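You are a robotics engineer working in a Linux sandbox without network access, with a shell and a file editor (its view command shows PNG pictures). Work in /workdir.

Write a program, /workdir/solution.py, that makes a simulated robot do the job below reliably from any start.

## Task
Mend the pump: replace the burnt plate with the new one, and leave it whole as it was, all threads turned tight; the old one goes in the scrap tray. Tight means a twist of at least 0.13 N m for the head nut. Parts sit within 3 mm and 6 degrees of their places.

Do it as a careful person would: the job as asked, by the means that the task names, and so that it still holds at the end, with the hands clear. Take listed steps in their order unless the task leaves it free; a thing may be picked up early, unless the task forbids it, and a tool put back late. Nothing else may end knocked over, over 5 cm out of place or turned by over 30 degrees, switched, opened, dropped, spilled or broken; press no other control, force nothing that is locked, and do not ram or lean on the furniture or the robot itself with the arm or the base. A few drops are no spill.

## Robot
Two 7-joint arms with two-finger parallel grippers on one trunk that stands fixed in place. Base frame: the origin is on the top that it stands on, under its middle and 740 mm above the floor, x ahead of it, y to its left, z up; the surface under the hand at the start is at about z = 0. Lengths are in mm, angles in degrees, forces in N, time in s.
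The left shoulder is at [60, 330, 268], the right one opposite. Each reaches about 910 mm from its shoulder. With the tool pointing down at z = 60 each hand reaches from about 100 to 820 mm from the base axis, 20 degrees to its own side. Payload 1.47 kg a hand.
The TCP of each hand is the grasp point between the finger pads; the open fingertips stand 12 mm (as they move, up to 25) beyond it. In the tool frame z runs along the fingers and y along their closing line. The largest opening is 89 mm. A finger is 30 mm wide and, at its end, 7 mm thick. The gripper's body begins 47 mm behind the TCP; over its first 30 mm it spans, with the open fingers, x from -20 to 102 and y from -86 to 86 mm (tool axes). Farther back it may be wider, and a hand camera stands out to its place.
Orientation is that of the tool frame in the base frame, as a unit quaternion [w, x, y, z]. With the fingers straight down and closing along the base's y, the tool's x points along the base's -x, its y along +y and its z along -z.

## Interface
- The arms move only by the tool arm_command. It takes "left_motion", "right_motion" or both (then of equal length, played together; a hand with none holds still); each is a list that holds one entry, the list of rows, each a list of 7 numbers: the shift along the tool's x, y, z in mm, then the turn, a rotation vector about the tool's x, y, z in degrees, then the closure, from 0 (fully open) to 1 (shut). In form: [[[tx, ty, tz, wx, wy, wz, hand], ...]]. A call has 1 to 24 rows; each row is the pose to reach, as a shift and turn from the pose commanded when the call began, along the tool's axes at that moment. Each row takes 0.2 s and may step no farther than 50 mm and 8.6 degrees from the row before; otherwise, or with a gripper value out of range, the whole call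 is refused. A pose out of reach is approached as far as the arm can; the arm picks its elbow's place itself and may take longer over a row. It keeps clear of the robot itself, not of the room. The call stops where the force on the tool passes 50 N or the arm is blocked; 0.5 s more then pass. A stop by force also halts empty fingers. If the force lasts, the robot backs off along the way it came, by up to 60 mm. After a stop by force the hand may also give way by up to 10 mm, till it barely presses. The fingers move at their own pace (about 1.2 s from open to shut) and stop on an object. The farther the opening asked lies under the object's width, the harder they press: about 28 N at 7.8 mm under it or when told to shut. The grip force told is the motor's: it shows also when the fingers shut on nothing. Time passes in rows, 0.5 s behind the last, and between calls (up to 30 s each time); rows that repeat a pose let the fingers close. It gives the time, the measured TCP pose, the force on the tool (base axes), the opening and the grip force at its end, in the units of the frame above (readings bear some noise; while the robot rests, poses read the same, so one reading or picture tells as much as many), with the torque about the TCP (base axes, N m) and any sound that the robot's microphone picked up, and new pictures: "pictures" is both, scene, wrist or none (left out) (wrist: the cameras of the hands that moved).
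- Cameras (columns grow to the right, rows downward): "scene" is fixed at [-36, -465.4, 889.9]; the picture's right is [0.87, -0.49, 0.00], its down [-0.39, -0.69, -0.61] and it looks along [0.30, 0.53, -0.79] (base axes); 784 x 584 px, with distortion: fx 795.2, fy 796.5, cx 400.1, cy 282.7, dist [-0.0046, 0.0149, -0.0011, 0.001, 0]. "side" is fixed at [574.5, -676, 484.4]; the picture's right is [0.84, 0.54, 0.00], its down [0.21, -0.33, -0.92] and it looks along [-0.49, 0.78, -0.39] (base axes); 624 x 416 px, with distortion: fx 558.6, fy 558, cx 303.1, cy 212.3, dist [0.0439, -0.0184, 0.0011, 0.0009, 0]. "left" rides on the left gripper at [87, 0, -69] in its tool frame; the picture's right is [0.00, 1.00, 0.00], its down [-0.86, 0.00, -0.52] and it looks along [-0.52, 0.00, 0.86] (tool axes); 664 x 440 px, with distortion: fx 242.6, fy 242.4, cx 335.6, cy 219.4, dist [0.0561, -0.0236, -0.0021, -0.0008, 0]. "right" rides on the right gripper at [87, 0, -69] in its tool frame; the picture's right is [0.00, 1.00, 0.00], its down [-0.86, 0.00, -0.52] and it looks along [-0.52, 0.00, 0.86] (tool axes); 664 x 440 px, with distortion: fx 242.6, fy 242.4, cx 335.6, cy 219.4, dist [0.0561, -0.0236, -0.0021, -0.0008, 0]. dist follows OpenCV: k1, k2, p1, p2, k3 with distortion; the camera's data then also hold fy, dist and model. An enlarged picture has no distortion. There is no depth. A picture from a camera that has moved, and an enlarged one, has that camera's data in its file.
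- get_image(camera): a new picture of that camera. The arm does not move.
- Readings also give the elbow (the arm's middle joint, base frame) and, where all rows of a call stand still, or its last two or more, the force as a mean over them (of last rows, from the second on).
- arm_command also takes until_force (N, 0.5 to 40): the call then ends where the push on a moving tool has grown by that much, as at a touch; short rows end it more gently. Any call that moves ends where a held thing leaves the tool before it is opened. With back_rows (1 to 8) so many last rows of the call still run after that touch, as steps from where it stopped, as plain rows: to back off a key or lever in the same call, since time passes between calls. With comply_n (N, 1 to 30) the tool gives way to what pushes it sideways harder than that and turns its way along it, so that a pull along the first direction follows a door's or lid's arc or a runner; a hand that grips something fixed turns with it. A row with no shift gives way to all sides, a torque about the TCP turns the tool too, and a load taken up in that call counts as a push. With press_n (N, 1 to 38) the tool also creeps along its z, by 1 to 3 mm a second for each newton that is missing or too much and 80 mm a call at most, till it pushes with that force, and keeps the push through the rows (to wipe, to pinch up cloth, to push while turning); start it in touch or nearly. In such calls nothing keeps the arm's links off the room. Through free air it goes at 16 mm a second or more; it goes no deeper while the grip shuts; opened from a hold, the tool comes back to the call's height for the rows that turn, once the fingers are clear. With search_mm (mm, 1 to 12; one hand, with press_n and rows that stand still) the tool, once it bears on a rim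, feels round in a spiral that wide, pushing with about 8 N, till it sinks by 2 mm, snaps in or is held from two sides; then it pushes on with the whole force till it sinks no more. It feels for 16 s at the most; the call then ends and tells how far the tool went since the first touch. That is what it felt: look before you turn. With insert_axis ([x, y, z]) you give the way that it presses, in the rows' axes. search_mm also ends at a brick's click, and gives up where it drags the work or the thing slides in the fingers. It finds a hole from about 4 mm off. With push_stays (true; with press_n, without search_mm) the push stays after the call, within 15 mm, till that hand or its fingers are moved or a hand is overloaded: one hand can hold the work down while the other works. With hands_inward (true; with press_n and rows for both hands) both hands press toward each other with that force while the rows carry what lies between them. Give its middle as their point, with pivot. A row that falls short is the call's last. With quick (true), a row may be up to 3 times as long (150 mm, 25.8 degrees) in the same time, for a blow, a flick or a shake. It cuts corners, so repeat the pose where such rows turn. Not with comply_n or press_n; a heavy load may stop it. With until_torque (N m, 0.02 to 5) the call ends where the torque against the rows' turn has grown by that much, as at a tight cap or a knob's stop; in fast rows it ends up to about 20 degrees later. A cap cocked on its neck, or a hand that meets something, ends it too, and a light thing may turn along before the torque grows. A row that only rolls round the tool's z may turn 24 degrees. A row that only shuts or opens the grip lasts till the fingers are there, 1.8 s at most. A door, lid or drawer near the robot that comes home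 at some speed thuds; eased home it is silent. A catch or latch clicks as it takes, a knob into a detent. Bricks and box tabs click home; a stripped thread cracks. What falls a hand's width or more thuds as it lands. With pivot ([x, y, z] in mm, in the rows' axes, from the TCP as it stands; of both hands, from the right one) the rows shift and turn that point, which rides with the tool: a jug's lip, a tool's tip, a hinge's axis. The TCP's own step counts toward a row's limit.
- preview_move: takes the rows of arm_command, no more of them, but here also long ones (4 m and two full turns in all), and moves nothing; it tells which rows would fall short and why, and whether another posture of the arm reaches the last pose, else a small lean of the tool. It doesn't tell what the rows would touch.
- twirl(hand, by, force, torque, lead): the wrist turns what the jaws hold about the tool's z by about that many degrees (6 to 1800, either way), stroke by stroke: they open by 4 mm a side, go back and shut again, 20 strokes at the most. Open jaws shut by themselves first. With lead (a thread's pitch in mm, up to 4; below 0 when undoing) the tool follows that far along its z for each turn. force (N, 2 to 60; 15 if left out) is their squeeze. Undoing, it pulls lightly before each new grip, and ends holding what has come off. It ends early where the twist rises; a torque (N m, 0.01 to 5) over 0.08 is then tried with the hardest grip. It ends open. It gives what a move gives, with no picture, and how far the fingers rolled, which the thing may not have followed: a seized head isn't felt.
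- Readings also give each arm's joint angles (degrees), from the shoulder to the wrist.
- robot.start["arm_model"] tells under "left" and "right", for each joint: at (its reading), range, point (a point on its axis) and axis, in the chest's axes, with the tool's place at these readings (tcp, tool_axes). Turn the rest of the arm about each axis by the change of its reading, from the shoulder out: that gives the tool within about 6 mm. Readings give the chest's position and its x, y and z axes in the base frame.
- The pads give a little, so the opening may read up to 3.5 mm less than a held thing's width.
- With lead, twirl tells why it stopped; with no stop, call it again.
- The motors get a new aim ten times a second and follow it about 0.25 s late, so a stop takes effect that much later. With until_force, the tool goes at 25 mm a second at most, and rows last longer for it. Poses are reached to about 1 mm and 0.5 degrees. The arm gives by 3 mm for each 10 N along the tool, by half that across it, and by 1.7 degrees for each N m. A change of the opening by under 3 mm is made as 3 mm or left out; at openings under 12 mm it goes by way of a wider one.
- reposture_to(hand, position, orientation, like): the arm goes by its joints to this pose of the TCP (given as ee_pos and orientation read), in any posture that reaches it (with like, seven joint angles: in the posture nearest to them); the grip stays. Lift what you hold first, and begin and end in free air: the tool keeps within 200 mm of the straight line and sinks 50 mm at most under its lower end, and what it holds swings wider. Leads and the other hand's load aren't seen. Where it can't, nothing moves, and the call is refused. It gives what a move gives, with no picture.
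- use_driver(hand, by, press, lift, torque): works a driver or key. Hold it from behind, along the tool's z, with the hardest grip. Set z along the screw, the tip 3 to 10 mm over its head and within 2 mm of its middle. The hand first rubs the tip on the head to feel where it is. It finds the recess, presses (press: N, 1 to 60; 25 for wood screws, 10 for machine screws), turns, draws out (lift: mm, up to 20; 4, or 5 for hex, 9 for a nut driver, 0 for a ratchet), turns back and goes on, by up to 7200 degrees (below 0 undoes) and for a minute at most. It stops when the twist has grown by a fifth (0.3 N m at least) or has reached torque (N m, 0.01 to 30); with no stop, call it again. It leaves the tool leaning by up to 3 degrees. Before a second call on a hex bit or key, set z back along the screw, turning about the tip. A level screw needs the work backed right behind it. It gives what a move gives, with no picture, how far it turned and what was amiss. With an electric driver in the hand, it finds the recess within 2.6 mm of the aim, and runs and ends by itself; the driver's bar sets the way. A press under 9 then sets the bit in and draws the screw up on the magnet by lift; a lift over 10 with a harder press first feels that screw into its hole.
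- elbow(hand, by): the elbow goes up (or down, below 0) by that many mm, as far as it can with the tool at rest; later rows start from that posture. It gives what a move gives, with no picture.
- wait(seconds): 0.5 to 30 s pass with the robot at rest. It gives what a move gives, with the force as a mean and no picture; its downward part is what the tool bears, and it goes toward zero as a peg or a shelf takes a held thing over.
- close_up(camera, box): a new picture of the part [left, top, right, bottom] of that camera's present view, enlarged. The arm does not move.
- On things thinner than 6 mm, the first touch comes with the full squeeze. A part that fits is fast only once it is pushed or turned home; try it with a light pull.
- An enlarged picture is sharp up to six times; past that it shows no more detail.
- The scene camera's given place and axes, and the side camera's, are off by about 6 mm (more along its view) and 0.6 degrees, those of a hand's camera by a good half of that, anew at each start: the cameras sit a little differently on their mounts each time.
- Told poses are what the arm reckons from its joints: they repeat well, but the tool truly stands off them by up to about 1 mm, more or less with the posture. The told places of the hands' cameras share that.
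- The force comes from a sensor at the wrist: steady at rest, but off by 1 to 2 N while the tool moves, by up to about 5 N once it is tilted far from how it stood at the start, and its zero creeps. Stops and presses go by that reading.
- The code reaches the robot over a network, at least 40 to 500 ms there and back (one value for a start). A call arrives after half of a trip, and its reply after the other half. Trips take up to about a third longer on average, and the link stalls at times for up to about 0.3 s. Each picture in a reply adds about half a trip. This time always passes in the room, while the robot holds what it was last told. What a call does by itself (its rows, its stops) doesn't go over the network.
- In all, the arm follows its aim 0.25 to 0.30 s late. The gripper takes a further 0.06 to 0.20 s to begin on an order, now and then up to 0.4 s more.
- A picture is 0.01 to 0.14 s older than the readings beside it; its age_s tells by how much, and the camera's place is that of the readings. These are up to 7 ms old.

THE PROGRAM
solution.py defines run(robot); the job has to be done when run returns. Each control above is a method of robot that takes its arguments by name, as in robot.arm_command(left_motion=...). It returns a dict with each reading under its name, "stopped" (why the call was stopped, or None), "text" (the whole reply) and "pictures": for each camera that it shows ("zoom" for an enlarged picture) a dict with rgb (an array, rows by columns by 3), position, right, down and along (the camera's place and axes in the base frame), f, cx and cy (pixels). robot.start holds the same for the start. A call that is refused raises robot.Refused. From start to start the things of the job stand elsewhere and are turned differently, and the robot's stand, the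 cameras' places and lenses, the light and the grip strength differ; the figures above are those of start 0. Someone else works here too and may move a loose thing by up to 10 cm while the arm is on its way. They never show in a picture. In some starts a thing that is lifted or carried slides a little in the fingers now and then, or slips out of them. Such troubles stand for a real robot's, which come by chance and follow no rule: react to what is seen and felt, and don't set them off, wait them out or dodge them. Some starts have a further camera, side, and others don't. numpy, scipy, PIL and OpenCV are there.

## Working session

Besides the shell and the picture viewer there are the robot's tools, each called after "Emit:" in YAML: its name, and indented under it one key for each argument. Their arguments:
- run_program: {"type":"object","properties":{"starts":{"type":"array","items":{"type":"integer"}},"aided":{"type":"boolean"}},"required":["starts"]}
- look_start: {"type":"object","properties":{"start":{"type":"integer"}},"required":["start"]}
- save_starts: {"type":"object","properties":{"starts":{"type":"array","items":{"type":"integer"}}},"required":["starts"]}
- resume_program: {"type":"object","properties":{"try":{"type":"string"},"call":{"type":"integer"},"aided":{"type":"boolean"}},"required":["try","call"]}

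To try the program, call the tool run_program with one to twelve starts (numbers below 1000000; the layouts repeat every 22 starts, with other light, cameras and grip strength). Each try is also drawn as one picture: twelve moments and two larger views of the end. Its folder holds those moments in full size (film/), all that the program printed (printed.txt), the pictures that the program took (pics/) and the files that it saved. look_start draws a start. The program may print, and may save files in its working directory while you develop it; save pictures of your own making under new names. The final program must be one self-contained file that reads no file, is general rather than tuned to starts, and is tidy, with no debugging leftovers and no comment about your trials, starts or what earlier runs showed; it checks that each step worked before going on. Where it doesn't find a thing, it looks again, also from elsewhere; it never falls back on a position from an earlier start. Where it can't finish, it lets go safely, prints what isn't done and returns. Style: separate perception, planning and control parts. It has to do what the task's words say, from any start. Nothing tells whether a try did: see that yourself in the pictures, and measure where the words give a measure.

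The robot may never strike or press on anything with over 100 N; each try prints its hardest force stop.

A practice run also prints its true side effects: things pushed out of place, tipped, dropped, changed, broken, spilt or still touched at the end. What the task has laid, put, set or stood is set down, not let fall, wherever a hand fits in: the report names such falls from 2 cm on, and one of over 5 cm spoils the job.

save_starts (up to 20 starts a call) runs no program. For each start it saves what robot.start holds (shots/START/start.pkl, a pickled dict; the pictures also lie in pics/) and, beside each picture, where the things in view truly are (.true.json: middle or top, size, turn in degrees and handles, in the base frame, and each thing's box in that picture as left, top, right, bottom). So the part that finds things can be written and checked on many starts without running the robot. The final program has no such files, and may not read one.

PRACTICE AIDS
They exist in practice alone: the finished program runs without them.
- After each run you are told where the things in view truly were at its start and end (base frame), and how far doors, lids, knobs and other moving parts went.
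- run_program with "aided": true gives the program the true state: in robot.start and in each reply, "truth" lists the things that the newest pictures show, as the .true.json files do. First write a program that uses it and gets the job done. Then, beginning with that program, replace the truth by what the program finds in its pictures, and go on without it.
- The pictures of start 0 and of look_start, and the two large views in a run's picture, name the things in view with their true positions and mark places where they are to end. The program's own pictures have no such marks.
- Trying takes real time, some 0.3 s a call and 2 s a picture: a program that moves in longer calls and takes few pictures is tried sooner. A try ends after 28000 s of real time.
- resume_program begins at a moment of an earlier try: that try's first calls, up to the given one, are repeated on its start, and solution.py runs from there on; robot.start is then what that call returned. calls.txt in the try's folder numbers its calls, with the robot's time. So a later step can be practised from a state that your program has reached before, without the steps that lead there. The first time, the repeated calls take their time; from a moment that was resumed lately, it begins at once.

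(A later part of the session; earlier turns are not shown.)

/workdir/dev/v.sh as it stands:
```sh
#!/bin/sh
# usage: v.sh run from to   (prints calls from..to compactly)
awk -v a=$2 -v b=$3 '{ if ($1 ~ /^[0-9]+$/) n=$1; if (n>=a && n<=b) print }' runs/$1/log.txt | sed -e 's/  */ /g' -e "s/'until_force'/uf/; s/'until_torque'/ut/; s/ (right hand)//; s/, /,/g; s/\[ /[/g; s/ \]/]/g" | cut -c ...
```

```bash
cd /workdir && dev/v.sh 013_start5 423 460 260; grep -n -i -E "50 N|passed" runs/013_start5/log.txt | cut -c1-420
```

```text
423 preview every row is in reach
424 arm r t872 1 [0. -0.2 0. -0. 0.3 0.2 0.9] p [219.3,-173.7,217.8] hd 165.1 F [0.6,0.3,-1.1] T [-0.06,0.09,0.0] w 16.8 J7 -110 ez 479 
425 arm r t875 5 [0.6 -0.2 48.6 0.1 0.3 0.2 0.9] {uf: 8.0} p [218.8,-174.4,169.0] hd 164.6 F [0.4,0.4,-0.9] T [-0.08,0.07,0.0] w 16.8 J7 -110 ez 487 
426 arm r t877 7 [-0.2 0.6 9.8 0.1 -0.2 -0.3 0.9] {uf: 4.0} p [218.5,-173.7,163.9] hd 164.6 F [0.2,0.4,-0.4] T [-0.05,0.06,0.0] w 16.8 J7 -110 ez 488 ["stopped in row 5: the force on the tool changed by as much as was asked; the commanded pose now lies on the 
427 arm r t882 20 [0. 0. 1. 0. 0. -120. 0.9] {ut: 0.1} p [217.1,-171.9,163.1] hd -74.8 F [-5.5,8.4,-1.7] T [0.09,0.24,0.02] w 16.8 J7 88 ez 440 
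428 arm r t883 2 [0. 0. -1.5 0. 0. 0. 0.9] p [217.1,-171.9,163.1] hd -74.8 F [-4.4,10.3,-6.6] T [0.16,0.19,0.02] w 16.8 J7 88 ez 440 
429 arm r t884 1 [0. 0. 1.5 0. 0. 0. 0.9] p [217.1,-171.9,163.1] hd -74.8 F [-6.0,8.2,-1.6] T [0.16,0.24,0.0] w 16.8 J7 88 ez 440 
430 arm r t886 1 [0. 0. 0. 0. 0. 0. 0.7] p [217.0,-171.9,163.1] hd -74.9 F [0.6,0.2,-0.7] T [-0.05,0.09,0.0] w 28.4 J7 88 ez 440 
431 arm r t889 12 [0. 0. -0. 0. 0. 119.6 0.7] p [219.6,-174.1,163.1] hd 165.4 F [0.4,0.5,-1.0] T [-0.08,0.07,0.01] w 28.4 J7 -110 ez 488 
432 arm r t890 2 [2.4 0.1 -0.1 -0.2 0.3 0.2 0.9] p [217.3,-173.1,163.1] hd 165.1 F [1.9,2.5,-0.8] T [-0.01,0.04,0.0] w 16.8 J7 -110 ez 487 
433 arm r t894 10 [0. 0. 1. 0. 0. -120. 0.9] {ut: 0.1} p [217.1,-173.1,162.5] hd -74.6 F [3.5,2.8,-1.0] T [-0.02,0.1,0.03] w 16.8 J7 88 ez 438 
434 arm r t898 12 [0. 0. -0. 0. 0. 119.9 0.7] p [217.1,-173.4,162.5] hd 165.3 F [1.0,0.2,-0.9] T [-0.06,0.13,0.01] w 28.4 J7 -110 ez 487 
435 arm r t900 2 [-0.2 0. 0.3 0.1 -0. -0.1 0.9] p [217.4,-173.1,162.3] hd 165.1 F [1.0,2.8,-0.8] T [0.0,0.05,-0.01] w 16.8 J7 -110 ez 487 
436 arm r t903 10 [0. 0. 1. 0. 0. -120. 0.9] {ut: 0.1} p [217.1,-173.0,161.3] hd -74.8 F [3.0,2.7,-0.9] T [0.07,-0.03,0.02] w 16.8 J7 88 ez 439 
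437 arm r t907 12 [0. 0. -0. 0. 0. 119.9 0.7] p [216.6,-173.7,160.8] hd 165.4 F [0.4,0.5,-0.8] T [-0.09,0.06,0.0] w 28.4 J7 -111 ez 488 
438 arm r t908 2 [-0.6 0.5 -0.4 -0. -0.1 0.2 0.9] p [218.0,-173.3,161.9] hd 165.1 F [1.1,0.9,-0.6] T [-0.03,0.1,0.0] w 16.8 J7 -111 ez 489 
439 arm r t912 10 [0. 0. 1. 0. 0. -120. 0.9] {ut: 0.1} p [216.9,-172.1,160.7] hd -75.2 F [-2.5,0.8,3.3] T [0.04,0.22,0.01] w 16.8 J7 89 ez 440 
440 arm r t916 12 [0. 0. -0. 0. 0. 119.7 0.7] p [217.4,-173.1,160.5] hd 165.6 F [0.6,0.2,-0.9] T [-0.06,0.09,0.0] w 28.4 J7 -110 ez 488 
441 arm r t918 2 [0. -0.3 0.3 -0. 0. 0.8 0.9] p [217.4,-173.1,160.4] hd 164.9 F [0.3,0.1,-0.8] T [-0.05,0.07,0.01] w 16.8 J7 -110 ez 489 
442 arm r t921 10 [0. 0. 1. 0. 0. -120. 0.9] {ut: 0.1} p [217.2,-172.7,159.4] hd -75.6 F [-2.9,1.2,-0.1] T [0.04,0.17,0.02] w 16.8 J7 90 ez 440 
443 arm r t924 12 [0. 0. -0. 0. 0. 119.9 0.7] p [217.4,-173.6,158.9] hd 165.2 F [0.4,0.2,-0.8] T [-0.05,0.06,0.0] w 28.4 J7 -110 ez 488 
444 arm r t926 2 [0.1 0.2 -0.3 0.1 -0. 0.8 0.9] p [217.7,-173.1,159.1] hd 163.9 F [1.3,2.8,-0.5] T [-0.01,0.06,0.01] w 16.8 J7 -109 ez 489 
445 arm r t930 10 [0. 0. 1. 0. 0. -121. 0.9] {ut: 0.1} p [217.1,-172.6,158.2] hd -75.6 F [-3.8,1.2,0.8] T [-0.02,0.05,-0.02] w 16.8 J7 90 ez 442 
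446 arm r t934 12 [0. 0. -0. 0. 0. 119.8 0.7] p [217.6,-173.5,158.0] hd 165.3 F [0.5,0.0,-0.8] T [-0.01,0.08,0.0] w 28.4 J7 -110 ez 489 
447 arm r t936 2 [0.3 0. -0.2 -0.1 0.2 0.9 0.9] p [216.8,-172.8,158.3] hd 164.0 F [0.4,0.4,-0.8] T [-0.01,0.09,0.0] w 17.2 J7 -109 ez 489 
448 arm r t939 10 [0. 0. 1. 0. 0. -121.1 0.9] {ut: 0.1} p [217.6,-173.3,157.4] hd -75.0 F [0.0,-0.2,-0.6] T [-0.03,0.05,-0.03] w 16.8 J7 89 ez 443 
449 arm r t942 11 [0. 0. -0. 0. 0. 120. 0.7] p [217.3,-173.7,157.2] hd 165.3 F [0.3,0.0,-0.6] T [-0.02,0.04,0.0] w 28.4 J7 -110 ez 489 
450 arm r t944 2 [0.1 0.3 -0. -0. -0.1 0.3 0.9] p [217.3,-172.9,158.4] hd 164.8 F [0.4,-0.6,-0.3] T [-0.08,0.09,-0.01] w 17.2 J7 -110 ez 490 
451 arm r t948 10 [0. 0. 1. 0. 0. -120.1 0.9] {ut: 0.1} p [217.2,-172.6,157.0] hd -75.3 F [-1.0,-1.3,2.5] T [-0.07,0.07,0.02] w 17.2 J7 89 ez 443 
452 arm r t952 12 [0. 0. -0. 0. 0. 119.8 0.7] p [217.4,-173.3,156.3] hd 165.3 F [0.4,0.2,-0.8] T [-0.04,0.06,0.0] w 28.4 J7 -110 ez 489 
453 arm r t953 2 [0.1 -0.1 0.1 0.1 -0.1 0.6 0.9] p [217.4,-173.1,156.4] hd 164.5 F [0.8,0.9,-0.7] T [-0.03,0.05,0.02] w 17.2 J7 -109 ez 490 
454 arm r t959 24 [0. 0. 0.5 0. 0. 120. 0.9] {ut: 0.1} p [217.0,-173.2,155.9] hd 44.5 F [0.5,0.4,-1.0] T [-0.09,0.07,-0.02] w 16.8 J7 -9 ez 491 
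455 arm r t965 24 [0. 0. 0.5 0. 0. 119.6 0.9] {ut: 0.1} p [217.0,-172.1,155.4] hd -74.8 F [0.7,0.1,-0.6] T [-0.08,0.11,0.03] w 17.2 J7 90 ez 444 ['stopped in row 24: the torque grew by the amount asked; the commanded pose is now the measured one']
456 arm r t966 1 [0. 0. 0. 0. 0. 0. 0.7] p [217.0,-172.1,155.3] hd -74.8 F [0.7,0.2,-1.0] T [-0.05,0.1,0.0] w 28.4 J7 90 ez 444 
457 arm r t967 2 [0.1 0. -40. -0. 0. -0. 0.7] p [217.0,-172.6,195.6] hd -74.9 F [0.6,0.3,-0.9] T [-0.06,0.09,0.0] w 28.4 J7 90 ez 439 
>> carry second nut to its seat
>> grasp second nut
<< grasp 0.1 ('right',array([0. ,0. ,29.7,0. ,180.]))
458 arm r t973 21 [11.8 -133.5 90.7 0.2 -0.1 -115.8 0.7] p [349.6,-148.9,104.5] hd 41.2 F [0.7,0.6,-0.6] T [-0.11,0.08,-0.01] w 28.4 J7 -14 ez 565 
459 elb r t974 0 p [349.4,-148.9,104.5] hd 41.2 F [0.6,0.5,-0.8] T [-0.09,0.09,0.0] w 28.4 J7 -14 ez 565 
460 arm r t975 4 [17.4 11.1 19.8 0.1 0.1 -18.8 0.7] p [369.4,-145.9,84.7] hd 59.7 F [0.6,0.2,-0.9] T [-0.06,0.07,0.0] w 28.4 J7 -31 ez 565 
572:525 arm r t1120 7 [-0.2  0.5 10.  -0.1 -0.1 -0.2  0.9] {'until_force': 4.0} p [284.3, -173.1, 165.6] hd 155.1 F [0.8, -0.6, -0.9] T [-0.03, 0.08, 0.0] w 16.8 J7 -127 ez 532 ['stops so far: 1, the hardest at 50 N', 'stopped in row 4 (right hand): the force on the tool passed its limit at 50 N (the readings are from after the stop); the commanded pose is now the measured one']
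573:526 arm r t1126 20 [   0.     0.     1.     0.     0.  -120.     0.9] {'until_torque': 0.1} p [283.2, -172.6, 163.4] hd -85.1 F [-0.8, 1.5, -5.5] T [0.03, 0.09, 0.01] w 16.8 J7 79 ez 434 ['stops so far: 1, the hardest at 50 N']
574:527 arm r t1127 2 [ 0.   0.  -1.5  0.   0.   0.   0.9]  p [283.2, -172.6, 163.4] hd -85.1 F [-0.6, 2.8, -7.8] T [0.0, 0.06, 0.02] w 16.8 J7 79 ez 435 ['stops so far: 1, the hardest at 50 N']
575:528 arm r t1128 1 [0.  0.  1.5 0.  0.  0.  0.9]  p [283.2, -172.6, 163.4] hd -85.1 F [-1.6, 2.1, -5.3] T [0.0, 0.08, 0.02] w 16.8 J7 79 ez 435 ['stops so far: 1, the hardest at 50 N']
576:529 arm r t1130 1 [0.  0.  0.  0.  0.  0.  0.7]  p [283.2, -172.6, 163.4] hd -85.1 F [0.7, 0.3, -0.7] T [-0.06, 0.09, 0.01] w 28.4 J7 79 ez 435 ['stops so far: 1, the hardest at 50 N']
577:530 arm r t1133 12 [  0.    0.   -0.    0.    0.  119.9   0.7]  p [284.1, -172.7, 164.7] hd 155.3 F [0.9, 0.2, -0.9] T [-0.05, 0.12, 0.0] w 28.4 J7 -127 ez 533 ['stops so far: 1, the hardest at 50 N']
578:531 arm r t1135 2 [ 0.5 -0.9  1.5  0.5 -0.5  0.3  0.9]  p [283.8, -173.1, 163.6] hd 154.6 F [1.7, 1.0, -0.8] T [-0.08, 0.09, -0.01] w 17.2 J7 -126 ez 533 ['stops so far: 1, the hardest at 50 N']
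579:532 arm r t1138 10 [   0.     0.     1.     0.     0.  -120.4    0.9] {'until_torque': 0.1} p [283.3, -172.4, 162.7] hd -85.2 F [-1.9, 2.1, 0.4] T [0.07, 0.26, 0.03] w 17.2 J7 80 ez 433 ['stops so far: 1, the hardest at 50 N']
580:533 arm r t1141 12 [  0.    0.   -0.    0.    0.  119.8   0.7]  p [283.2, -173.4, 162.4] hd 155.4 F [1.0, 0.4, -1.0] T [-0.08, 0.14, 0.0] w 28.4 J7 -127 ez 533 ['stops so far: 1, the hardest at 50 N']
581:534 arm r t1143 2 [-0.   0.2  0.2 -0.1  0.2  0.6  0.9]  p [283.5, -173.3, 162.5] hd 154.8 F [1.7, 1.2, -0.9] T [-0.03, 0.1, -0.01] w 16.8 J7 -127 ez 533 ['stops so far: 1, the hardest at 50 N']
582:535 arm r t1147 10 [   0.     0.     1.     0.     0.  -120.2    0.9] {'until_torque': 0.1} p [283.4, -173.0, 161.5] hd -85.2 F [0.6, 0.0, -0.4] T [0.04, 0.02, -0.02] w 16.8 J7 79 ez 435 ['stops so far: 1, the hardest at 50 N']
583:536 arm r t1150 12 [  0.    0.   -0.    0.    0.  120.    0.7]  p [283.5, -173.1, 161.0] hd 155.0 F [0.6, 0.3, -0.6] T [-0.07, 0.09, -0.01] w 28.4 J7 -127 ez 534 ['stops so far: 1, the hardest at 50 N']
584:537 arm r t1152 2 [ 0.1 -0.2 -0.2 -0.   0.   0.3  0.9]  p [283.5, -173.1, 161.2] hd 154.9 F [0.5, -0.5, -0.7] T [-0.08, 0.12, 0.01] w 16.8 J7 -127 ez 533 ['stops so far: 1, the hardest at 50 N']
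585:538 arm r t1155 10 [   0.     0.     1.     0.     0.  -120.1    0.9] {'until_torque': 0.1} p [283.4, -173.0, 160.2] hd -85.2 F [0.5, 0.0, -0.8] T [0.02, -0.01, -0.02] w 16.8 J7 80 ez 435 ['stops so far: 1, the hardest at 50 N']
586:539 arm r t1158 12 [  0.    0.   -0.    0.    0.  120.    0.7]  p [283.4, -173.2, 160.5] hd 155.2 F [0.8, 0.2, -0.8] T [-0.04, 0.11, -0.01] w 28.4 J7 -127 ez 533 ['stops so far: 1, the hardest at 50 N']
587:540 arm r t1160 2 [ 0.1 -0.1  0.3  0.1  0.1  0.4  0.9]  p [283.4, -173.1, 160.3] hd 154.3 F [1.4, 1.0, -0.7] T [-0.01, 0.1, -0.01] w 17.2 J7 -126 ez 533 ['stops so far: 1, the hardest at 50 N']
588:541 arm r t1164 10 [   0.     0.     1.     0.     0.  -120.7    0.9] {'until_torque': 0.1} p [283.4, -173.1, 159.4] hd -84.9 F [1.3, -0.1, -0.7] T [-0.02, 0.16, 0.0] w 17.2 J7 80 ez 439 ['stops so far: 1, the hardest at 50 N']
589:542 arm r t1168 12 [  0.    0.   -0.    0.    0.  120.    0.7]  p [283.1, -173.1, 159.3] hd 155.6 F [0.9, 0.4, -0.7] T [-0.07, 0.11, 0.0] w 28.4 J7 -127 ez 534 ['stops so far: 1, the hardest at 50 N']
590:543 arm r t1169 2 [-0.3 -0.1  0.1 -0.2  0.   0.5  0.9]  p [283.3, -173.0, 159.4] hd 154.9 F [1.7, 1.5, -1.0] T [-0.03, 0.1, 0.01] w 16.8 J7 -126 ez 534 ['stops so far: 1, the hardest at 50 N']
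591:544 arm r t1172 10 [   0.     0.     1.     0.     0.  -120.2    0.9] {'until_torque': 0.1} p [283.4, -173.2, 158.3] hd -85.5 F [-0.4, -0.4, 3.4] T [-0.07, 0.12, 0.03] w 16.8 J7 80 ez 436 ['stops so far: 1, the hardest at 50 N']
592:545 arm r t1176 12 [  0.    0.   -0.    0.    0.  120.    0.7]  p [283.3, -173.4, 157.8] hd 155.1 F [0.5, 0.3, -0.7] T [-0.04, 0.07, 0.0] w 28.4 J7 -128 ez 534 ['stops so far: 1, the hardest at 50 N']
593:546 arm r t1179 2 [ 0.   0.1 -0.4 -0.1 -0.2  0.6  0.9]  p [283.5, -173.4, 157.6] hd 154.3 F [2.5, 1.4, -3.4] T [-0.03, 0.13, 0.0] w 16.8 J7 -127 ez 534 ['stops so far: 1, the hardest at 50 N']
594:547 arm r t1182 10 [   0.     0.     1.     0.     0.  -120.7    0.9] {'until_torque': 0.1} p [283.1, -173.0, 156.7] hd -85.0 F [1.8, -0.1, -0.4] T [-0.05, 0.08, 0.02] w 16.8 J7 79 ez 435 ['stops so far: 1, the hardest at 50 N']
595:548 arm r t1186 12 [  0.    0.   -0.    0.    0.  119.9   0.7]  p [283.6, -173.3, 158.1] hd 155.2 F [0.7, 0.5, -0.8] T [-0.09, 0.08, 0.01] w 28.4 J7 -127 ez 534 ['stops so far: 1, the hardest at 50 N']
596:549 arm r t1188 2 [ 0.3 -0.1  0.9  0.2 -0.   0.1  0.9]  p [283.6, -173.3, 157.2] hd 155.0 F [-0.2, -0.5, 2.1] T [-0.1, 0.16, 0.01] w 16.8 J7 -127 ez 535 ['stops so far: 1, the hardest at 50 N']
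597:550 arm r t1191 10 [   0.     0.     1.     0.     0.  -120.     0.9] {'until_torque': 0.1} p [283.2, -172.7, 156.2] hd -85.5 F [0.5, -0.8, 3.2] T [-0.07, 0.19, -0.01] w 16.8 J7 80 ez 436 ['stops so far: 1, the hardest at 50 N']
598:551 arm r t1195 12 [  0.    0.   -0.    0.    0.  119.9   0.7]  p [283.4, -173.2, 155.8] hd 155.0 F [0.9, 0.3, -0.8] T [-0.05, 0.13, 0.0] w 28.4 J7 -127 ez 535 ['stops so far: 1, the hardest at 50 N']
599:552 arm r t1197 2 [ 0.  -0.1 -0.4 -0.   0.   0.6  0.9]  p [283.5, -173.1, 155.6] hd 154.3 F [1.5, 1.2, -0.6] T [-0.06, 0.13, 0.0] w 16.8 J7 -126 ez 535 ['stops so far: 1, the hardest at 50 N']
600:553 arm r t1202 24 [  0.    0.    0.5   0.    0.  120.    0.9] {'until_torque': 0.1} p [283.2, -172.9, 155.0] hd 34.3 F [0.7, 0.5, -0.8] T [-0.15, 0.11, 0.02] w 16.8 J7 -23 ez 510 ['stops so far: 1, the hardest at 50 N']
601:554 arm r t1208 24 [  0.    0.    0.5   0.    0.  119.2   0.9] {'until_torque': 0.1} p [283.1, -173.0, 154.5] hd -85.1 F [-0.3, 0.2, 0.0] T [-0.11, 0.02, 0.01] w 16.8 J7 80 ez 440 ['stops so far: 1, the hardest at 50 N']
602:555 arm r t1212 12 [  0.    0.   -0.    0.    0.  119.9   0.7]  p [282.7, -173.0, 154.8] hd 155.2 F [1.0, 0.6, -1.0] T [-0.1, 0.14, 0.01] w 28.4 J7 -127 ez 535 ['stops so far: 1, the hardest at 50 N']
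603:556 arm r t1213 2 [-0.7  0.  -0.4 -0.  -0.1  0.2  0.9]  p [283.9, -173.1, 155.8] hd 155.3 F [1.7, 2.1, -0.9] T [-0.03, 0.12, 0.0] w 16.8 J7 -127 ez 534 ['stops so far: 1, the hardest at 50 N']
604:557 arm r t1218 24 [  0.    0.    0.5   0.    0.  120.    0.9] {'until_torque': 0.1} p [283.2, -173.5, 155.3] hd 56.3 F [0.1, 1.0, -0.6] T [-0.05, 0.06, -0.12] w 16.8 J7 -41 ez 519 ['stops so far: 1, the hardest at 50 N', 'stopped in row 22 (right hand): the torque grew by the amount asked; the commanded pose is now the measured one']
605:558 arm r t1220 1 [0.  0.  0.  0.  0.  0.  0.7]  p [283.2, -173.5, 155.3] hd 56.5 F [1.2, 0.4, -0.9] T [-0.07, 0.16, 0.01] w 28.4 J7 -41 ez 519 ['stops so far: 1, the hardest at 50 N']
606:559 arm r t1221 2 [ -0.2  -0.  -40.   -0.    0.    0.    0.7]  p [283.1, -173.9, 195.5] hd 56.5 F [1.0, 0.3, -1.1] T [-0.07, 0.14, -0.01] w 28.4 J7 -41 ez 510 ['stops so far: 1, the hardest at 50 N']
610:560 arm r t1226 20 [-164.6  105.8  111.5    0.2    0.2   86.5    0.7]  p [279.9, -369.9, 84.4] hd -29.9 F [1.3, 0.4, -0.6] T [-0.06, 0.17, 0.0] w 28.4 J7 2 ez 518 ['stops so far: 1, the hardest at 50 N']
614:564 arm r t1228 1 [ 0.7 -0.  -0.  -0.2  0.1  0.2  0.7]  p [281.1, -370.4, 84.7] hd -29.8 F [0.9, 0.4, -0.7] T [-0.07, 0.12, 0.0] w 28.4 J7 4 ez 523 ['stops so far: 1, the hardest at 50 N']
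615:565 arm r t1232 6 [-0.7  0.3 55.  -0.2  0.1  0.2  0.7] {'until_force': 8.0} p [280.3, -369.3, 28.9] hd -30.3 F [1.1, 0.7, -0.6] T [-0.1, 0.15, 0.0] w 28.4 J7 6 ez 556 ['stops so far: 1, the hardest at 50 N']
616:566 arm r t1233 1 [0.  0.  0.  0.  0.  0.  0.9]  p [280.7, -369.4, 29.2] hd -30.4 F [1.2, 0.2, -0.7] T [-0.04, 0.17, 0.0] w 16.8 J7 6 ez 556 ['stops so far: 1, the hardest at 50 N']
617:567 arm r t1236 6 [  0.1   0.3 -55.5   0.    0.   -0.    0.9] {'until_force': 18.0} p [280.3, -369.7, 84.5] hd -30.4 F [1.4, 0.4, -1.3] T [-0.07, 0.21, 0.0] w 16.8 J7 6 ez 522 ['stops so far: 1, the hardest at 50 N']
620:569 arm r t1242 24 [ -76.2  -39.5 -104.8    0.4    0.3 -100.3    0.9]  p [234.9, -297.2, 189.0] hd 69.9 F [1.1, 0.2, -1.2] T [-0.04, 0.16, 0.0] w 16.8 J7 -63 ez 430 ['stops so far: 1, the hardest at 50 N']
621:570 arm r t1245 10 [ 21.4 -27.  -28.9  -0.1  -0.1 -41.8   0.9]  p [216.2, -267.4, 218.1] hd 111.6 F [1.1, 0.1, -0.9] T [-0.02, 0.16, -0.01] w 16.8 J7 -90 ez 421 ['stops so far: 1, the hardest at 50 N']
625:574 arm r t1248 1 [-0.5  0.6 -0.  -0.5  0.  -0.1  0.9]  p [216.8, -268.1, 217.7] hd 112.1 F [1.2, 0.2, -1.0] T [-0.04, 0.18, 0.0] w 16.8 J7 -90 ez 417 ['stops so far: 1, the hardest at 50 N']
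626:575 arm r t1251 5 [ 0.5 -0.1 48.8  0.2  0.1  0.4  0.9] {'until_force': 8.0} p [217.5, -267.6, 169.4] hd 111.6 F [1.2, 0.2, -0.9] T [-0.03, 0.17, 0.01] w 16.8 J7 -90 ez 413 ['stops so far: 1, the hardest at 50 N']
627:576 arm r t1252 7 [ 0.1 -0.6 10.5  0.2  0.1 -0.1  0.9] {'until_force': 4.0} p [217.3, -267.1, 163.3] hd 111.6 F [1.2, 0.5, -0.4] T [-0.02, 0.15, 0.0] w 16.8 J7 -90 ez 415 ['stops so far: 1, the hardest at 50 N', "stopped in row 6 (right hand): the force on the tool changed by as much as was asked; the commanded pose now lies on the row's line, as far along as the tool got"]
< truncated lines 87-99 >
... so far: 1, the hardest at 50 N']
641:590 arm r t1287 9 [  0.    0.   -0.    0.    0.  179.9   0.7]  p [218.2, -267.4, 161.7] hd 112.2 F [1.4, 0.2, -0.7] T [-0.03, 0.2, 0.0] w 28.4 J7 -90 ez 416 ['stops so far: 1, the hardest at 50 N']
642:591 arm r t1289 2 [ 0.3 -0.7  0.5  0.2  0.1 -0.2  0.9]  p [217.0, -266.9, 161.5] hd 112.2 F [1.8, 1.6, -0.2] T [0.0, 0.15, 0.0] w 16.8 J7 -90 ez 416 ['stops so far: 1, the hardest at 50 N']
643:592 arm r t1292 8 [   0.     0.     0.8    0.     0.  -179.7    0.9] {'until_torque': 0.1} p [217.2, -267.2, 160.9] hd -68.7 F [0.0, -0.6, 2.6] T [-0.06, 0.16, 0.02] w 16.8 J7 52 ez 338 ['stops so far: 1, the hardest at 50 N']
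644:593 arm r t1295 9 [  0.    0.   -0.    0.    0.  179.9   0.7]  p [216.9, -267.6, 159.8] hd 112.4 F [1.1, 0.3, -1.0] T [-0.06, 0.17, 0.0] w 28.4 J7 -90 ez 419 ['stops so far: 1, the hardest at 50 N']
645:594 arm r t1297 2 [-0.1  0.6 -0.7 -0.3  0.2  1.1  0.9]  p [217.2, -267.1, 161.2] hd 111.0 F [-0.6, -0.1, -0.6] T [-0.09, 0.19, 0.01] w 17.2 J7 -89 ez 416 ['stops so far: 1, the hardest at 50 N']
646:595 arm r t1299 8 [  0.    0.    0.7   0.    0.  179.2   0.9] {'until_torque': 0.1} p [217.3, -267.2, 160.6] hd -68.7 F [0.8, -0.5, -0.9] T [-0.02, 0.17, 0.03] w 17.2 J7 52 ez 336 ['stops so far: 1, the hardest at 50 N']
647:596 arm r t1302 9 [  0.    0.   -0.    0.    0.  179.9   0.7]  p [217.5, -267.4, 159.7] hd 112.0 F [1.3, 0.4, -0.8] T [-0.06, 0.19, 0.0] w 28.4 J7 -90 ez 418 ['stops so far: 1, the hardest at 50 N']
648:597 arm r t1304 2 [-0.  -0.  -0.   0.  -0.2  0.7  0.9]  p [217.2, -267.5, 159.9] hd 111.2 F [-0.2, -0.2, -0.6] T [-0.04, 0.21, 0.01] w 17.2 J7 -89 ez 416 ['stops so far: 1, the hardest at 50 N']
649:598 arm r t1307 8 [  0.    0.    0.7   0.    0.  179.5   0.9] {'until_torque': 0.1} p [216.8, -266.5, 159.3] hd -68.7 F [-2.9, 1.5, 0.6] T [0.06, 0.38, 0.02] w 16.8 J7 52 ez 335 ['stops so far: 1, the hardest at 50 N']
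650:599 arm r t1310 9 [  0.    0.   -0.    0.    0.  179.6   0.7]  p [218.2, -267.4, 159.3] hd 112.4 F [1.2, 0.3, -1.0] T [-0.05, 0.16, 0.0] w 28.4 J7 -90 ez 419 ['stops so far: 1, the hardest at 50 N']
651:600 arm r t1312 2 [ 0.3 -0.7  0.4 -0.1  0.1  1.1  0.9]  p [217.0, -266.9, 159.5] hd 111.1 F [0.8, 0.2, -0.7] T [-0.09, 0.14, 0.0] w 17.2 J7 -89 ez 414 ['stops so far: 1, the hardest at 50 N']
652:601 arm r t1314 8 [  0.    0.    0.7   0.    0.  179.2   0.9] {'until_torque': 0.1} p [217.1, -267.1, 158.5] hd -68.7 F [0.7, -0.4, -0.8] T [-0.05, 0.16, 0.01] w 16.8 J7 52 ez 333 ['stops so far: 1, the hardest at 50 N']
653:602 arm r t1317 9 [  0.    0.   -0.    0.    0.  179.9   0.7]  p [217.3, -267.3, 158.3] hd 112.2 F [1.0, 0.2, -1.3] T [-0.04, 0.15, 0.0] w 28.4 J7 -90 ez 413 ['stops so far: 1, the hardest at 50 N']
654:603 arm r t1319 2 [-0.2  0.1  0.1  0.5  0.1  0.8  0.9]  p [217.4, -267.3, 158.1] hd 111.0 F [1.9, 0.4, -0.7] T [-0.05, 0.14, 0.01] w 17.2 J7 -89 ez 419 ['stops so far: 1, the hardest at 50 N']
655:604 arm r t1322 8 [  0.    0.    0.7   0.    0.  179.3   0.9] {'until_torque': 0.1} p [217.1, -267.0, 157.7] hd -68.5 F [1.5, 0.5, -1.1] T [-0.04, 0.28, -0.01] w 17.2 J7 52 ez 337 ['stops so far: 1, the hardest at 50 N']
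656:605 arm r t1325 9 [  0.    0.   -0.    0.    0.  179.8   0.7]  p [217.2, -267.5, 157.9] hd 112.0 F [1.1, 0.6, -1.1] T [-0.1, 0.17, 0.01] w 28.4 J7 -90 ez 417 ['stops so far: 1, the hardest at 50 N']
657:606 arm r t1327 2 [-0.   0.3  0.4 -0.1  0.1  0.5  0.9]  p [217.3, -267.4, 157.7] hd 111.5 F [2.2, 0.7, -0.9] T [-0.09, 0.15, 0.02] w 16.8 J7 -89 ez 418 ['stops so far: 1, the hardest at 50 N']
658:607 arm r t1329 8 [  0.    0.    0.7   0.    0.  179.8   0.9] {'until_torque': 0.1} p [217.1, -267.0, 156.8] hd -68.5 F [1.6, 0.1, -1.2] T [-0.16, 0.19, 0.02] w 16.8 J7 52 ez 337 ['stops so far: 1, the hardest at 50 N']
659:608 arm r t1332 9 [  0.    0.   -0.    0.    0.  179.8   0.7]  p [217.5, -267.6, 156.4] hd 112.2 F [1.1, 0.5, -1.0] T [-0.09, 0.16, 0.01] w 28.4 J7 -90 ez 417 ['stops so far: 1, the hardest at 50 N']
660:609 arm r t1334 2 [ 0.2  0.1 -0.3  0.  -0.2  0.7  0.9]  p [217.5, -267.6, 156.4] hd 111.0 F [0.9, 0.5, -1.1] T [-0.09, 0.15, 0.01] w 17.2 J7 -89 ez 417 ['stops so far: 1, the hardest at 50 N']
661:610 arm r t1337 8 [  0.    0.    0.7   0.    0.  179.4   0.9] {'until_torque': 0.1} p [216.9, -266.8, 155.8] hd -68.5 F [-2.8, 2.2, 0.1] T [-0.07, 0.13, 0.01] w 16.8 J7 52 ez 339 ['stops so far: 1, the hardest at 50 N']
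662:611 arm r t1340 9 [  0.    0.   -0.    0.    0.  179.7   0.7]  p [216.8, -266.8, 156.2] hd 112.3 F [1.0, 0.4, -0.9] T [-0.07, 0.14, 0.0] w 28.4 J7 -90 ez 420 ['stops so far: 1, the hardest at 50 N']
663:612 arm r t1342 2 [-0.8  0.4  0.2 -0.3 -0.2  0.8  0.9]  p [217.5, -267.5, 155.8] hd 111.4 F [-1.4, -0.7, -0.9] T [-0.07, 0.19, 0.01] w 16.8 J7 -89 ez 419 ['stops so far: 1, the hardest at 50 N']
664:613 arm r t1348 24 [  0.    0.    0.5   0.    0.  120.    0.9] {'until_torque': 0.1} p [216.6, -267.3, 155.0] hd -8.6 F [-5.8, 4.9, -0.2] T [0.07, 0.27, 0.03] w 16.8 J7 5 ez 383 ['stops so far: 1, the hardest at 50 N']
665:614 arm r t1351 12 [ 0.   0.   0.2  0.   0.  59.6  0.9] {'until_torque': 0.1} p [217.0, -266.8, 154.8] hd -68.2 F [0.8, 0.9, -0.8] T [-0.12, 0.2, -0.1] w 16.8 J7 52 ez 338 ['stops so far: 1, the hardest at 50 N', 'stopped in row 12 (right hand): the torque grew by the amount asked; the commanded pose is now the measured one']
666:615 arm r t1353 1 [0.  0.  0.  0.  0.  0.  0.7]  p [217.0, -266.8, 154.7] hd -68.2 F [1.3, 0.5, -0.9] T [-0.09, 0.19, 0.0] w 28.4 J7 52 ez 338 ['stops so far: 1, the hardest at 50 N']
667:616 arm r t1354 2 [ -0.1   0.  -40.   -0.   -0.   -0.    0.7]  p [216.9, -266.9, 195.1] hd -68.2 F [1.2, 0.5, -1.4] T [-0.09, 0.18, 0.01] w 28.4 J7 52 ez 349 ['stops so far: 1, the hardest at 50 N']
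669:617 arm r t1359 24 [ -76.7  -31.   -14.3   -0.2    0.1 -100.7    0.7]  p [217.1, -183.3, 210.0] hd 32.9 F [1.2, 0.4, -0.9] T [-0.07, 0.18, 0.01] w 28.4 J7 -16 ez 444 ['stops so far: 1, the hardest at 50 N']
670:618 arm r t1361 4 [  5.5  -8.2  -0.2   0.1   0.1 -12.    0.7]  p [217.3, -173.8, 209.4] hd 44.9 F [1.1, 0.3, -0.9] T [-0.05, 0.17, 0.01] w 28.4 J7 -25 ez 453 ['stops so far: 1, the hardest at 50 N']
672:620 arm r t1364 5 [   0.     0.    -0.     0.     0.  -120.     0.7]  p [217.5, -174.2, 209.5] hd 164.8 F [1.4, 0.5, -1.1] T [-0.08, 0.2, 0.01] w 28.4 J7 -109 ez 479 ['stops so far: 1, the hardest at 50 N']
673:621 arm r t1365 1 [ 0.3  0.7 29.3  0.1 -0.2 -0.   0.7]  p [217.3, -173.1, 180.0] hd 164.8 F [1.4, 0.4, -0.4] T [-0.07, 0.21, 0.0] w 28.4 J7 -109 ez 484 ['stops so far: 1, the hardest at 50 N']
674:622 arm r t1367 3 [-0.  -0.2 24.8 -0.2  0.1 -0.   0.7] {'until_force': 8.0} p [217.3, -173.8, 155.5] hd 164.8 F [1.2, 0.2, -0.9] T [-0.04, 0.17, 0.01] w 28.4 J7 -109 ez 487 ['stops so far: 1, the hardest at 50 N']
675:623 arm r t1368 2 [ 0.   0.  -0.   0.   0.  -0.3  0.7]  p [217.1, -173.8, 155.6] hd 164.8 F [1.1, 0.2, -1.0] T [-0.04, 0.16, 0.01] w 28.4 J7 -109 ez 487 ['stops so far: 1, the hardest at 50 N']
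676:624 arm r t1370 2 [-0.1  0.4  0.4  0.5  0.1 -0.4  0.9]  p [217.6, -172.9, 155.6] hd 165.3 F [0.7, -1.3, -0.8] T [0.02, 0.09, -0.02] w 16.8 J7 -109 ez 490 ['stops so far: 1, the hardest at 50 N']
677:625 arm r t1371 24 [  0.    0.    0.5   0.    0.  120.    0.9] {'until_torque': 0.25} p [217.7, -173.0, 155.5] hd 158.4 F [0.6, 0.1, -0.6] T [-0.1, 0.09, -0.21] w 17.2 J7 -104 ez 492 ['stops so far: 1, the hardest at 50 N', 'stopped in row 3 (right hand): the torque grew by the amount asked; the commanded pose is now the measured one']
678:626 arm r t1372 1 [0.  0.  0.  0.  0.  0.  0.7]  p [217.6, -173.0, 155.5] hd 159.0 F [0.9, 0.4, -1.1] T [-0.08, 0.14, 0.01] w 28.4 J7 -104 ez 492 ['stops so far: 1, the hardest at 50 N']
679:627 arm r t1373 2 [ -0.2  -0.2 -40.    0.    0.   -0.    0.7]  p [217.2, -173.5, 195.7] hd 159.0 F [1.3, 0.6, -1.3] T [-0.09, 0.2, 0.0] w 28.4 J7 -104 ez 482 ['stops so far: 1, the hardest at 50 N']
681:628 arm r t1379 24 [-64.6 -43.2 -10.2   0.2   0.3  97.4   0.7]  p [262.6, -236.6, 206.6] hd 61.8 F [0.9, 0.7, -1.0] T [-0.13, 0.14, 0.01] w 28.4 J7 -37 ez 487 ['stops so far: 1, the hardest at 50 N']
682:629 arm r t1382 12 [-17.2  32.9  -3.7  -0.1   0.2  46.2   0.7]  p [283.5, -267.0, 210.3] hd 15.2 F [1.1, 0.7, -1.3] T [-0.12, 0.17, 0.01] w 28.4 J7 -3 ez 494 ['stops so far: 1, the hardest at 50 N']
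684:631 arm r t1385 6 [   0.     0.    -0.     0.     0.  -120.5    0.7]  p [283.7, -267.3, 210.2] hd 136.1 F [1.1, 0.6, -0.9] T [-0.1, 0.17, 0.02] w 28.4 J7 -103 ez 479 ['stops so far: 1, the hardest at 50 N']
685:632 arm r t1386 1 [ 0.3 -0.1 30.  -0.   0.3  0.4  0.7]  p [283.1, -266.8, 180.1] hd 135.3 F [1.0, 0.5, -0.9] T [-0.08, 0.16, 0.01] w 28.4 J7 -102 ez 484 ['stops so far: 1, the hardest at 50 N']
686:633 arm r t1388 3 [-0.7 -0.1 24.9  0.  -0.3 -0.3  0.7] {'until_force': 8.0} p [283.2, -267.6, 155.2] hd 135.8 F [1.0, 0.3, -1.0] T [-0.06, 0.16, 0.02] w 28.4 J7 -103 ez 489 ['stops so far: 1, the hardest at 50 N']
687:634 arm r t1389 2 [ 0.   0.  -0.   0.   0.  -2.4  0.7]  p [283.2, -267.7, 155.2] hd 138.2 F [1.1, 0.5, -1.2] T [-0.08, 0.17, 0.01] w 28.4 J7 -104 ez 488 ['stops so far: 1, the hardest at 50 N']
688:635 arm r t1391 2 [ 0.1  0.5 -0.   0.2  0.4 -0.1  0.9]  p [283.6, -267.3, 155.3] hd 138.5 F [-0.9, -1.3, -0.4] T [-0.18, 0.19, -0.03] w 17.2 J7 -105 ez 491 ['stops so far: 1, the hardest at 50 N']
689:636 arm r t1392 24 [  0.    0.    0.5   0.    0.  120.    0.9] {'until_torque': 0.25} p [283.6, -267.4, 155.3] hd 131.2 F [1.1, 0.4, -0.9] T [-0.09, 0.18, -0.26] w 17.2 J7 -99 ez 493 ['stops so far: 1, the hardest at 50 N', 'stopped in row 3 (right hand): the torque grew by the amount asked; the commanded pose is now the measured one']
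690:637 arm r t1393 1 [0.  0.  0.  0.  0.  0.  0.7]  p [283.6, -267.4, 155.3] hd 131.8 F [1.2, 0.6, -0.9] T [-0.1, 0.17, 0.01] w 28.4 J7 -100 ez 493 ['stops so far: 1, the hardest at 50 N']
691:638 arm r t1394 2 [  0.1  -0.1 -40.    0.   -0.   -0.    0.7]  p [283.5, -266.6, 195.3] hd 131.8 F [1.3, 0.1, -1.1] T [-0.03, 0.2, 0.01] w 28.4 J7 -100 ez 484 ['stops so far: 1, the hardest at 50 N']
693:639 arm r t1399 19 [ 69.7  62.1 -14.4  -0.1  -0.   96.8   0.7]  p [283.8, -173.8, 209.5] hd 35.2 F [1.2, 0.3, -1.0] T [-0.06, 0.18, 0.0] w 28.4 J7 -7 ez 525 ['stops so far: 1, the hardest at 50 N']
695:641 arm r t1402 5 [   0.     0.    -0.     0.     0.  -119.7    0.7]  p [283.5, -173.8, 209.3] hd 155.0 F [1.1, 0.2, -1.0] T [-0.03, 0.16, 0.01] w 28.4 J7 -111 ez 523 ['stops so far: 1, the hardest at 50 N']
696:642 arm r t1403 1 [ 0.3  0.5 29.5 -0.1 -0.1 -0.   0.7]  p [283.6, -174.0, 179.8] hd 154.8 F [1.3, 0.5, -0.9] T [-0.08, 0.2, 0.01] w 28.4 J7 -111 ez 528 ['stops so far: 1, the hardest at 50 N']
697:643 arm r t1405 3 [ 0.5  0.6 25.  -0.1 -0.1 -0.2  0.7] {'until_force': 8.0} p [282.7, -172.8, 155.2] hd 154.8 F [1.0, 0.2, -1.0] T [-0.05, 0.16, 0.02] w 28.4 J7 -111 ez 533 ['stops so far: 1, the hardest at 50 N']
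698:644 arm r t1406 3 [ 0.   0.   0.   0.   0.  38.4  0.7]  p [282.7, -173.0, 155.2] hd 116.5 F [1.0, 0.5, -1.1] T [-0.08, 0.16, 0.01] w 28.4 J7 -77 ez 536 ['stops so far: 1, the hardest at 50 N']
699:645 arm r t1408 2 [-0.5  0.4  0.4  0.3 -0.   0.2  0.9]  p [283.7, -173.4, 154.3] hd 116.2 F [0.5, 0.4, -0.3] T [-0.23, 0.31, 0.02] w 16.8 J7 -77 ez 537 ['stops so far: 1, the hardest at 50 N']
700:646 arm r t1409 24 [  0.    0.    0.5   0.    0.  120.    0.9] {'until_torque': 0.25} p [283.6, -173.3, 154.3] hd 107.7 F [0.9, 0.4, -1.1] T [-0.12, 0.15, -0.16] w 16.8 J7 -69 ez 537 ['stops so far: 1, the hardest at 50 N', 'stopped in row 3 (right hand): the torque grew by the amount asked; the commanded pose is now the measured one']
701:647 arm r t1411 1 [0.  0.  0.  0.  0.  0.  0.7]  p [283.6, -173.3, 154.2] hd 107.8 F [1.2, 0.5, -1.1] T [-0.09, 0.17, 0.01] w 28.4 J7 -70 ez 537 ['stops so far: 1, the hardest at 50 N']
702:648 arm r t1412 2 [ -0.   -0.1 -40.   -0.   -0.   -0.    0.7]  p [283.2, -173.7, 194.7] hd 107.8 F [1.3, 0.7, -1.4] T [-0.12, 0.19, 0.01] w 28.4 J7 -70 ez 529 ['stops so far: 1, the hardest at 50 N']
704:649 arm r t1416 16 [-69.2 -91.2 -15.3   0.1   0.1  86.1   0.7]  p [217.9, -267.6, 210.3] hd 21.7 F [1.3, 0.4, -1.2] T [-0.07, 0.21, 0.0] w 28.4 J7 -7 ez 420 ['stops so far: 1, the hardest at 50 N']
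706:651 arm r t1418 4 [  0.    0.   -0.    0.    0.  -89.8   0.7]  p [218.0, -267.8, 210.0] hd 111.8 F [1.0, 0.7, -1.2] T [-0.12, 0.16, 0.01] w 28.4 J7 -75 ez 410 ['stops so far: 1, the hardest at 50 N']
707:652 arm r t1420 1 [ 0.4 -0.3 29.8 -0.1 -0.3  0.1  0.7]  p [217.5, -267.0, 180.3] hd 111.5 F [0.6, 0.6, -1.0] T [-0.1, 0.11, 0.01] w 28.4 J7 -74 ez 409 ['stops so far: 1, the hardest at 50 N']
708:653 arm r t1421 3 [-0.2 -0.  25.1 -0.3  0.4 -0.2  0.7] {'until_force': 8.0} p [217.8, -267.0, 155.1] hd 111.5 F [1.1, 0.7, -0.9] T [-0.12, 0.16, 0.01] w 28.4 J7 -75 ez 406 ['stops so far: 1, the hardest at 50 N']
709:654 arm r t1422 2 [ 0.   0.  -0.   0.   0.  -0.3  0.7]  p [217.8, -266.9, 155.2] hd 112.0 F [1.2, 0.7, -1.0] T [-0.12, 0.18, 0.01] w 28.4 J7 -75 ez 406 ['stops so far: 1, the hardest at 50 N']
710:655 arm r t1424 2 [-0.4 -0.5 -0.   0.2  0.1  0.3  0.9]  p [217.5, -267.9, 155.2] hd 112.2 F [2.3, 1.6, -1.1] T [-0.08, 0.07, 0.08] w 16.8 J7 -76 ez 405 ['stops so far: 1, the hardest at 50 N']
711:656 arm r t1425 24 [  0.    0.    0.5   0.    0.  120.    0.9] {'until_torque': 0.25} p [217.4, -268.0, 155.2] hd 103.8 F [1.2, 0.4, -0.8] T [-0.05, 0.14, -0.25] w 16.8 J7 -69 ez 408 ['stops so far: 1, the hardest at 50 N', 'stopped in row 3 (right hand): the torque grew by the amount asked; the commanded pose is now the measured one']
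712:657 arm r t1427 1 [0.  0.  0.  0.  0.  0.  0.7]  p [217.4, -267.9, 155.1] hd 104.4 F [0.9, 0.4, -0.8] T [-0.07, 0.13, 0.02] w 28.4 J7 -70 ez 408 ['stops so far: 1, the hardest at 50 N']
713:658 arm r t1428 2 [  0.2   0.  -40.   -0.   -0.    0.    0.7]  p [217.4, -267.0, 195.2] hd 104.4 F [1.0, 0.4, -1.0] T [-0.07, 0.15, 0.01] w 28.4 J7 -69 ez 409 ['stops so far: 1, the hardest at 50 N']
715:659 arm r t1432 14 [ 33.2  29.1 -39.6  -0.2  -0.3  74.4   0.7]  p [237.4, -228.9, 234.7] hd 29.8 F [0.8, 0.2, -1.1] T [-0.05, 0.12, 0.01] w 28.4 J7 -8 ez 463 ['stops so far: 1, the hardest at 50 N']
719:662 arm r t1438 20 [-177.7  167.6 -105.1    0.2   -0.1   80.9    0.7]  p [166.9, -462.3, 340.5] hd -50.9 F [1.0, 0.5, -0.8] T [-0.09, 0.16, 0.01] w 28.4 J7 20 ez 443 ['stops so far: 1, the hardest at 50 N']
721:664 arm r t1443 17 [-34.7 354.5 -79.2   0.1   0.1  69.1   0.7]  p [-130.5, -657.8, 419.6] hd -120.1 F [1.0, 0.5, -1.1] T [-0.08, 0.14, 0.02] w 28.4 J7 23 ez 536 ['stops so far: 1, the hardest at 50 N']
```

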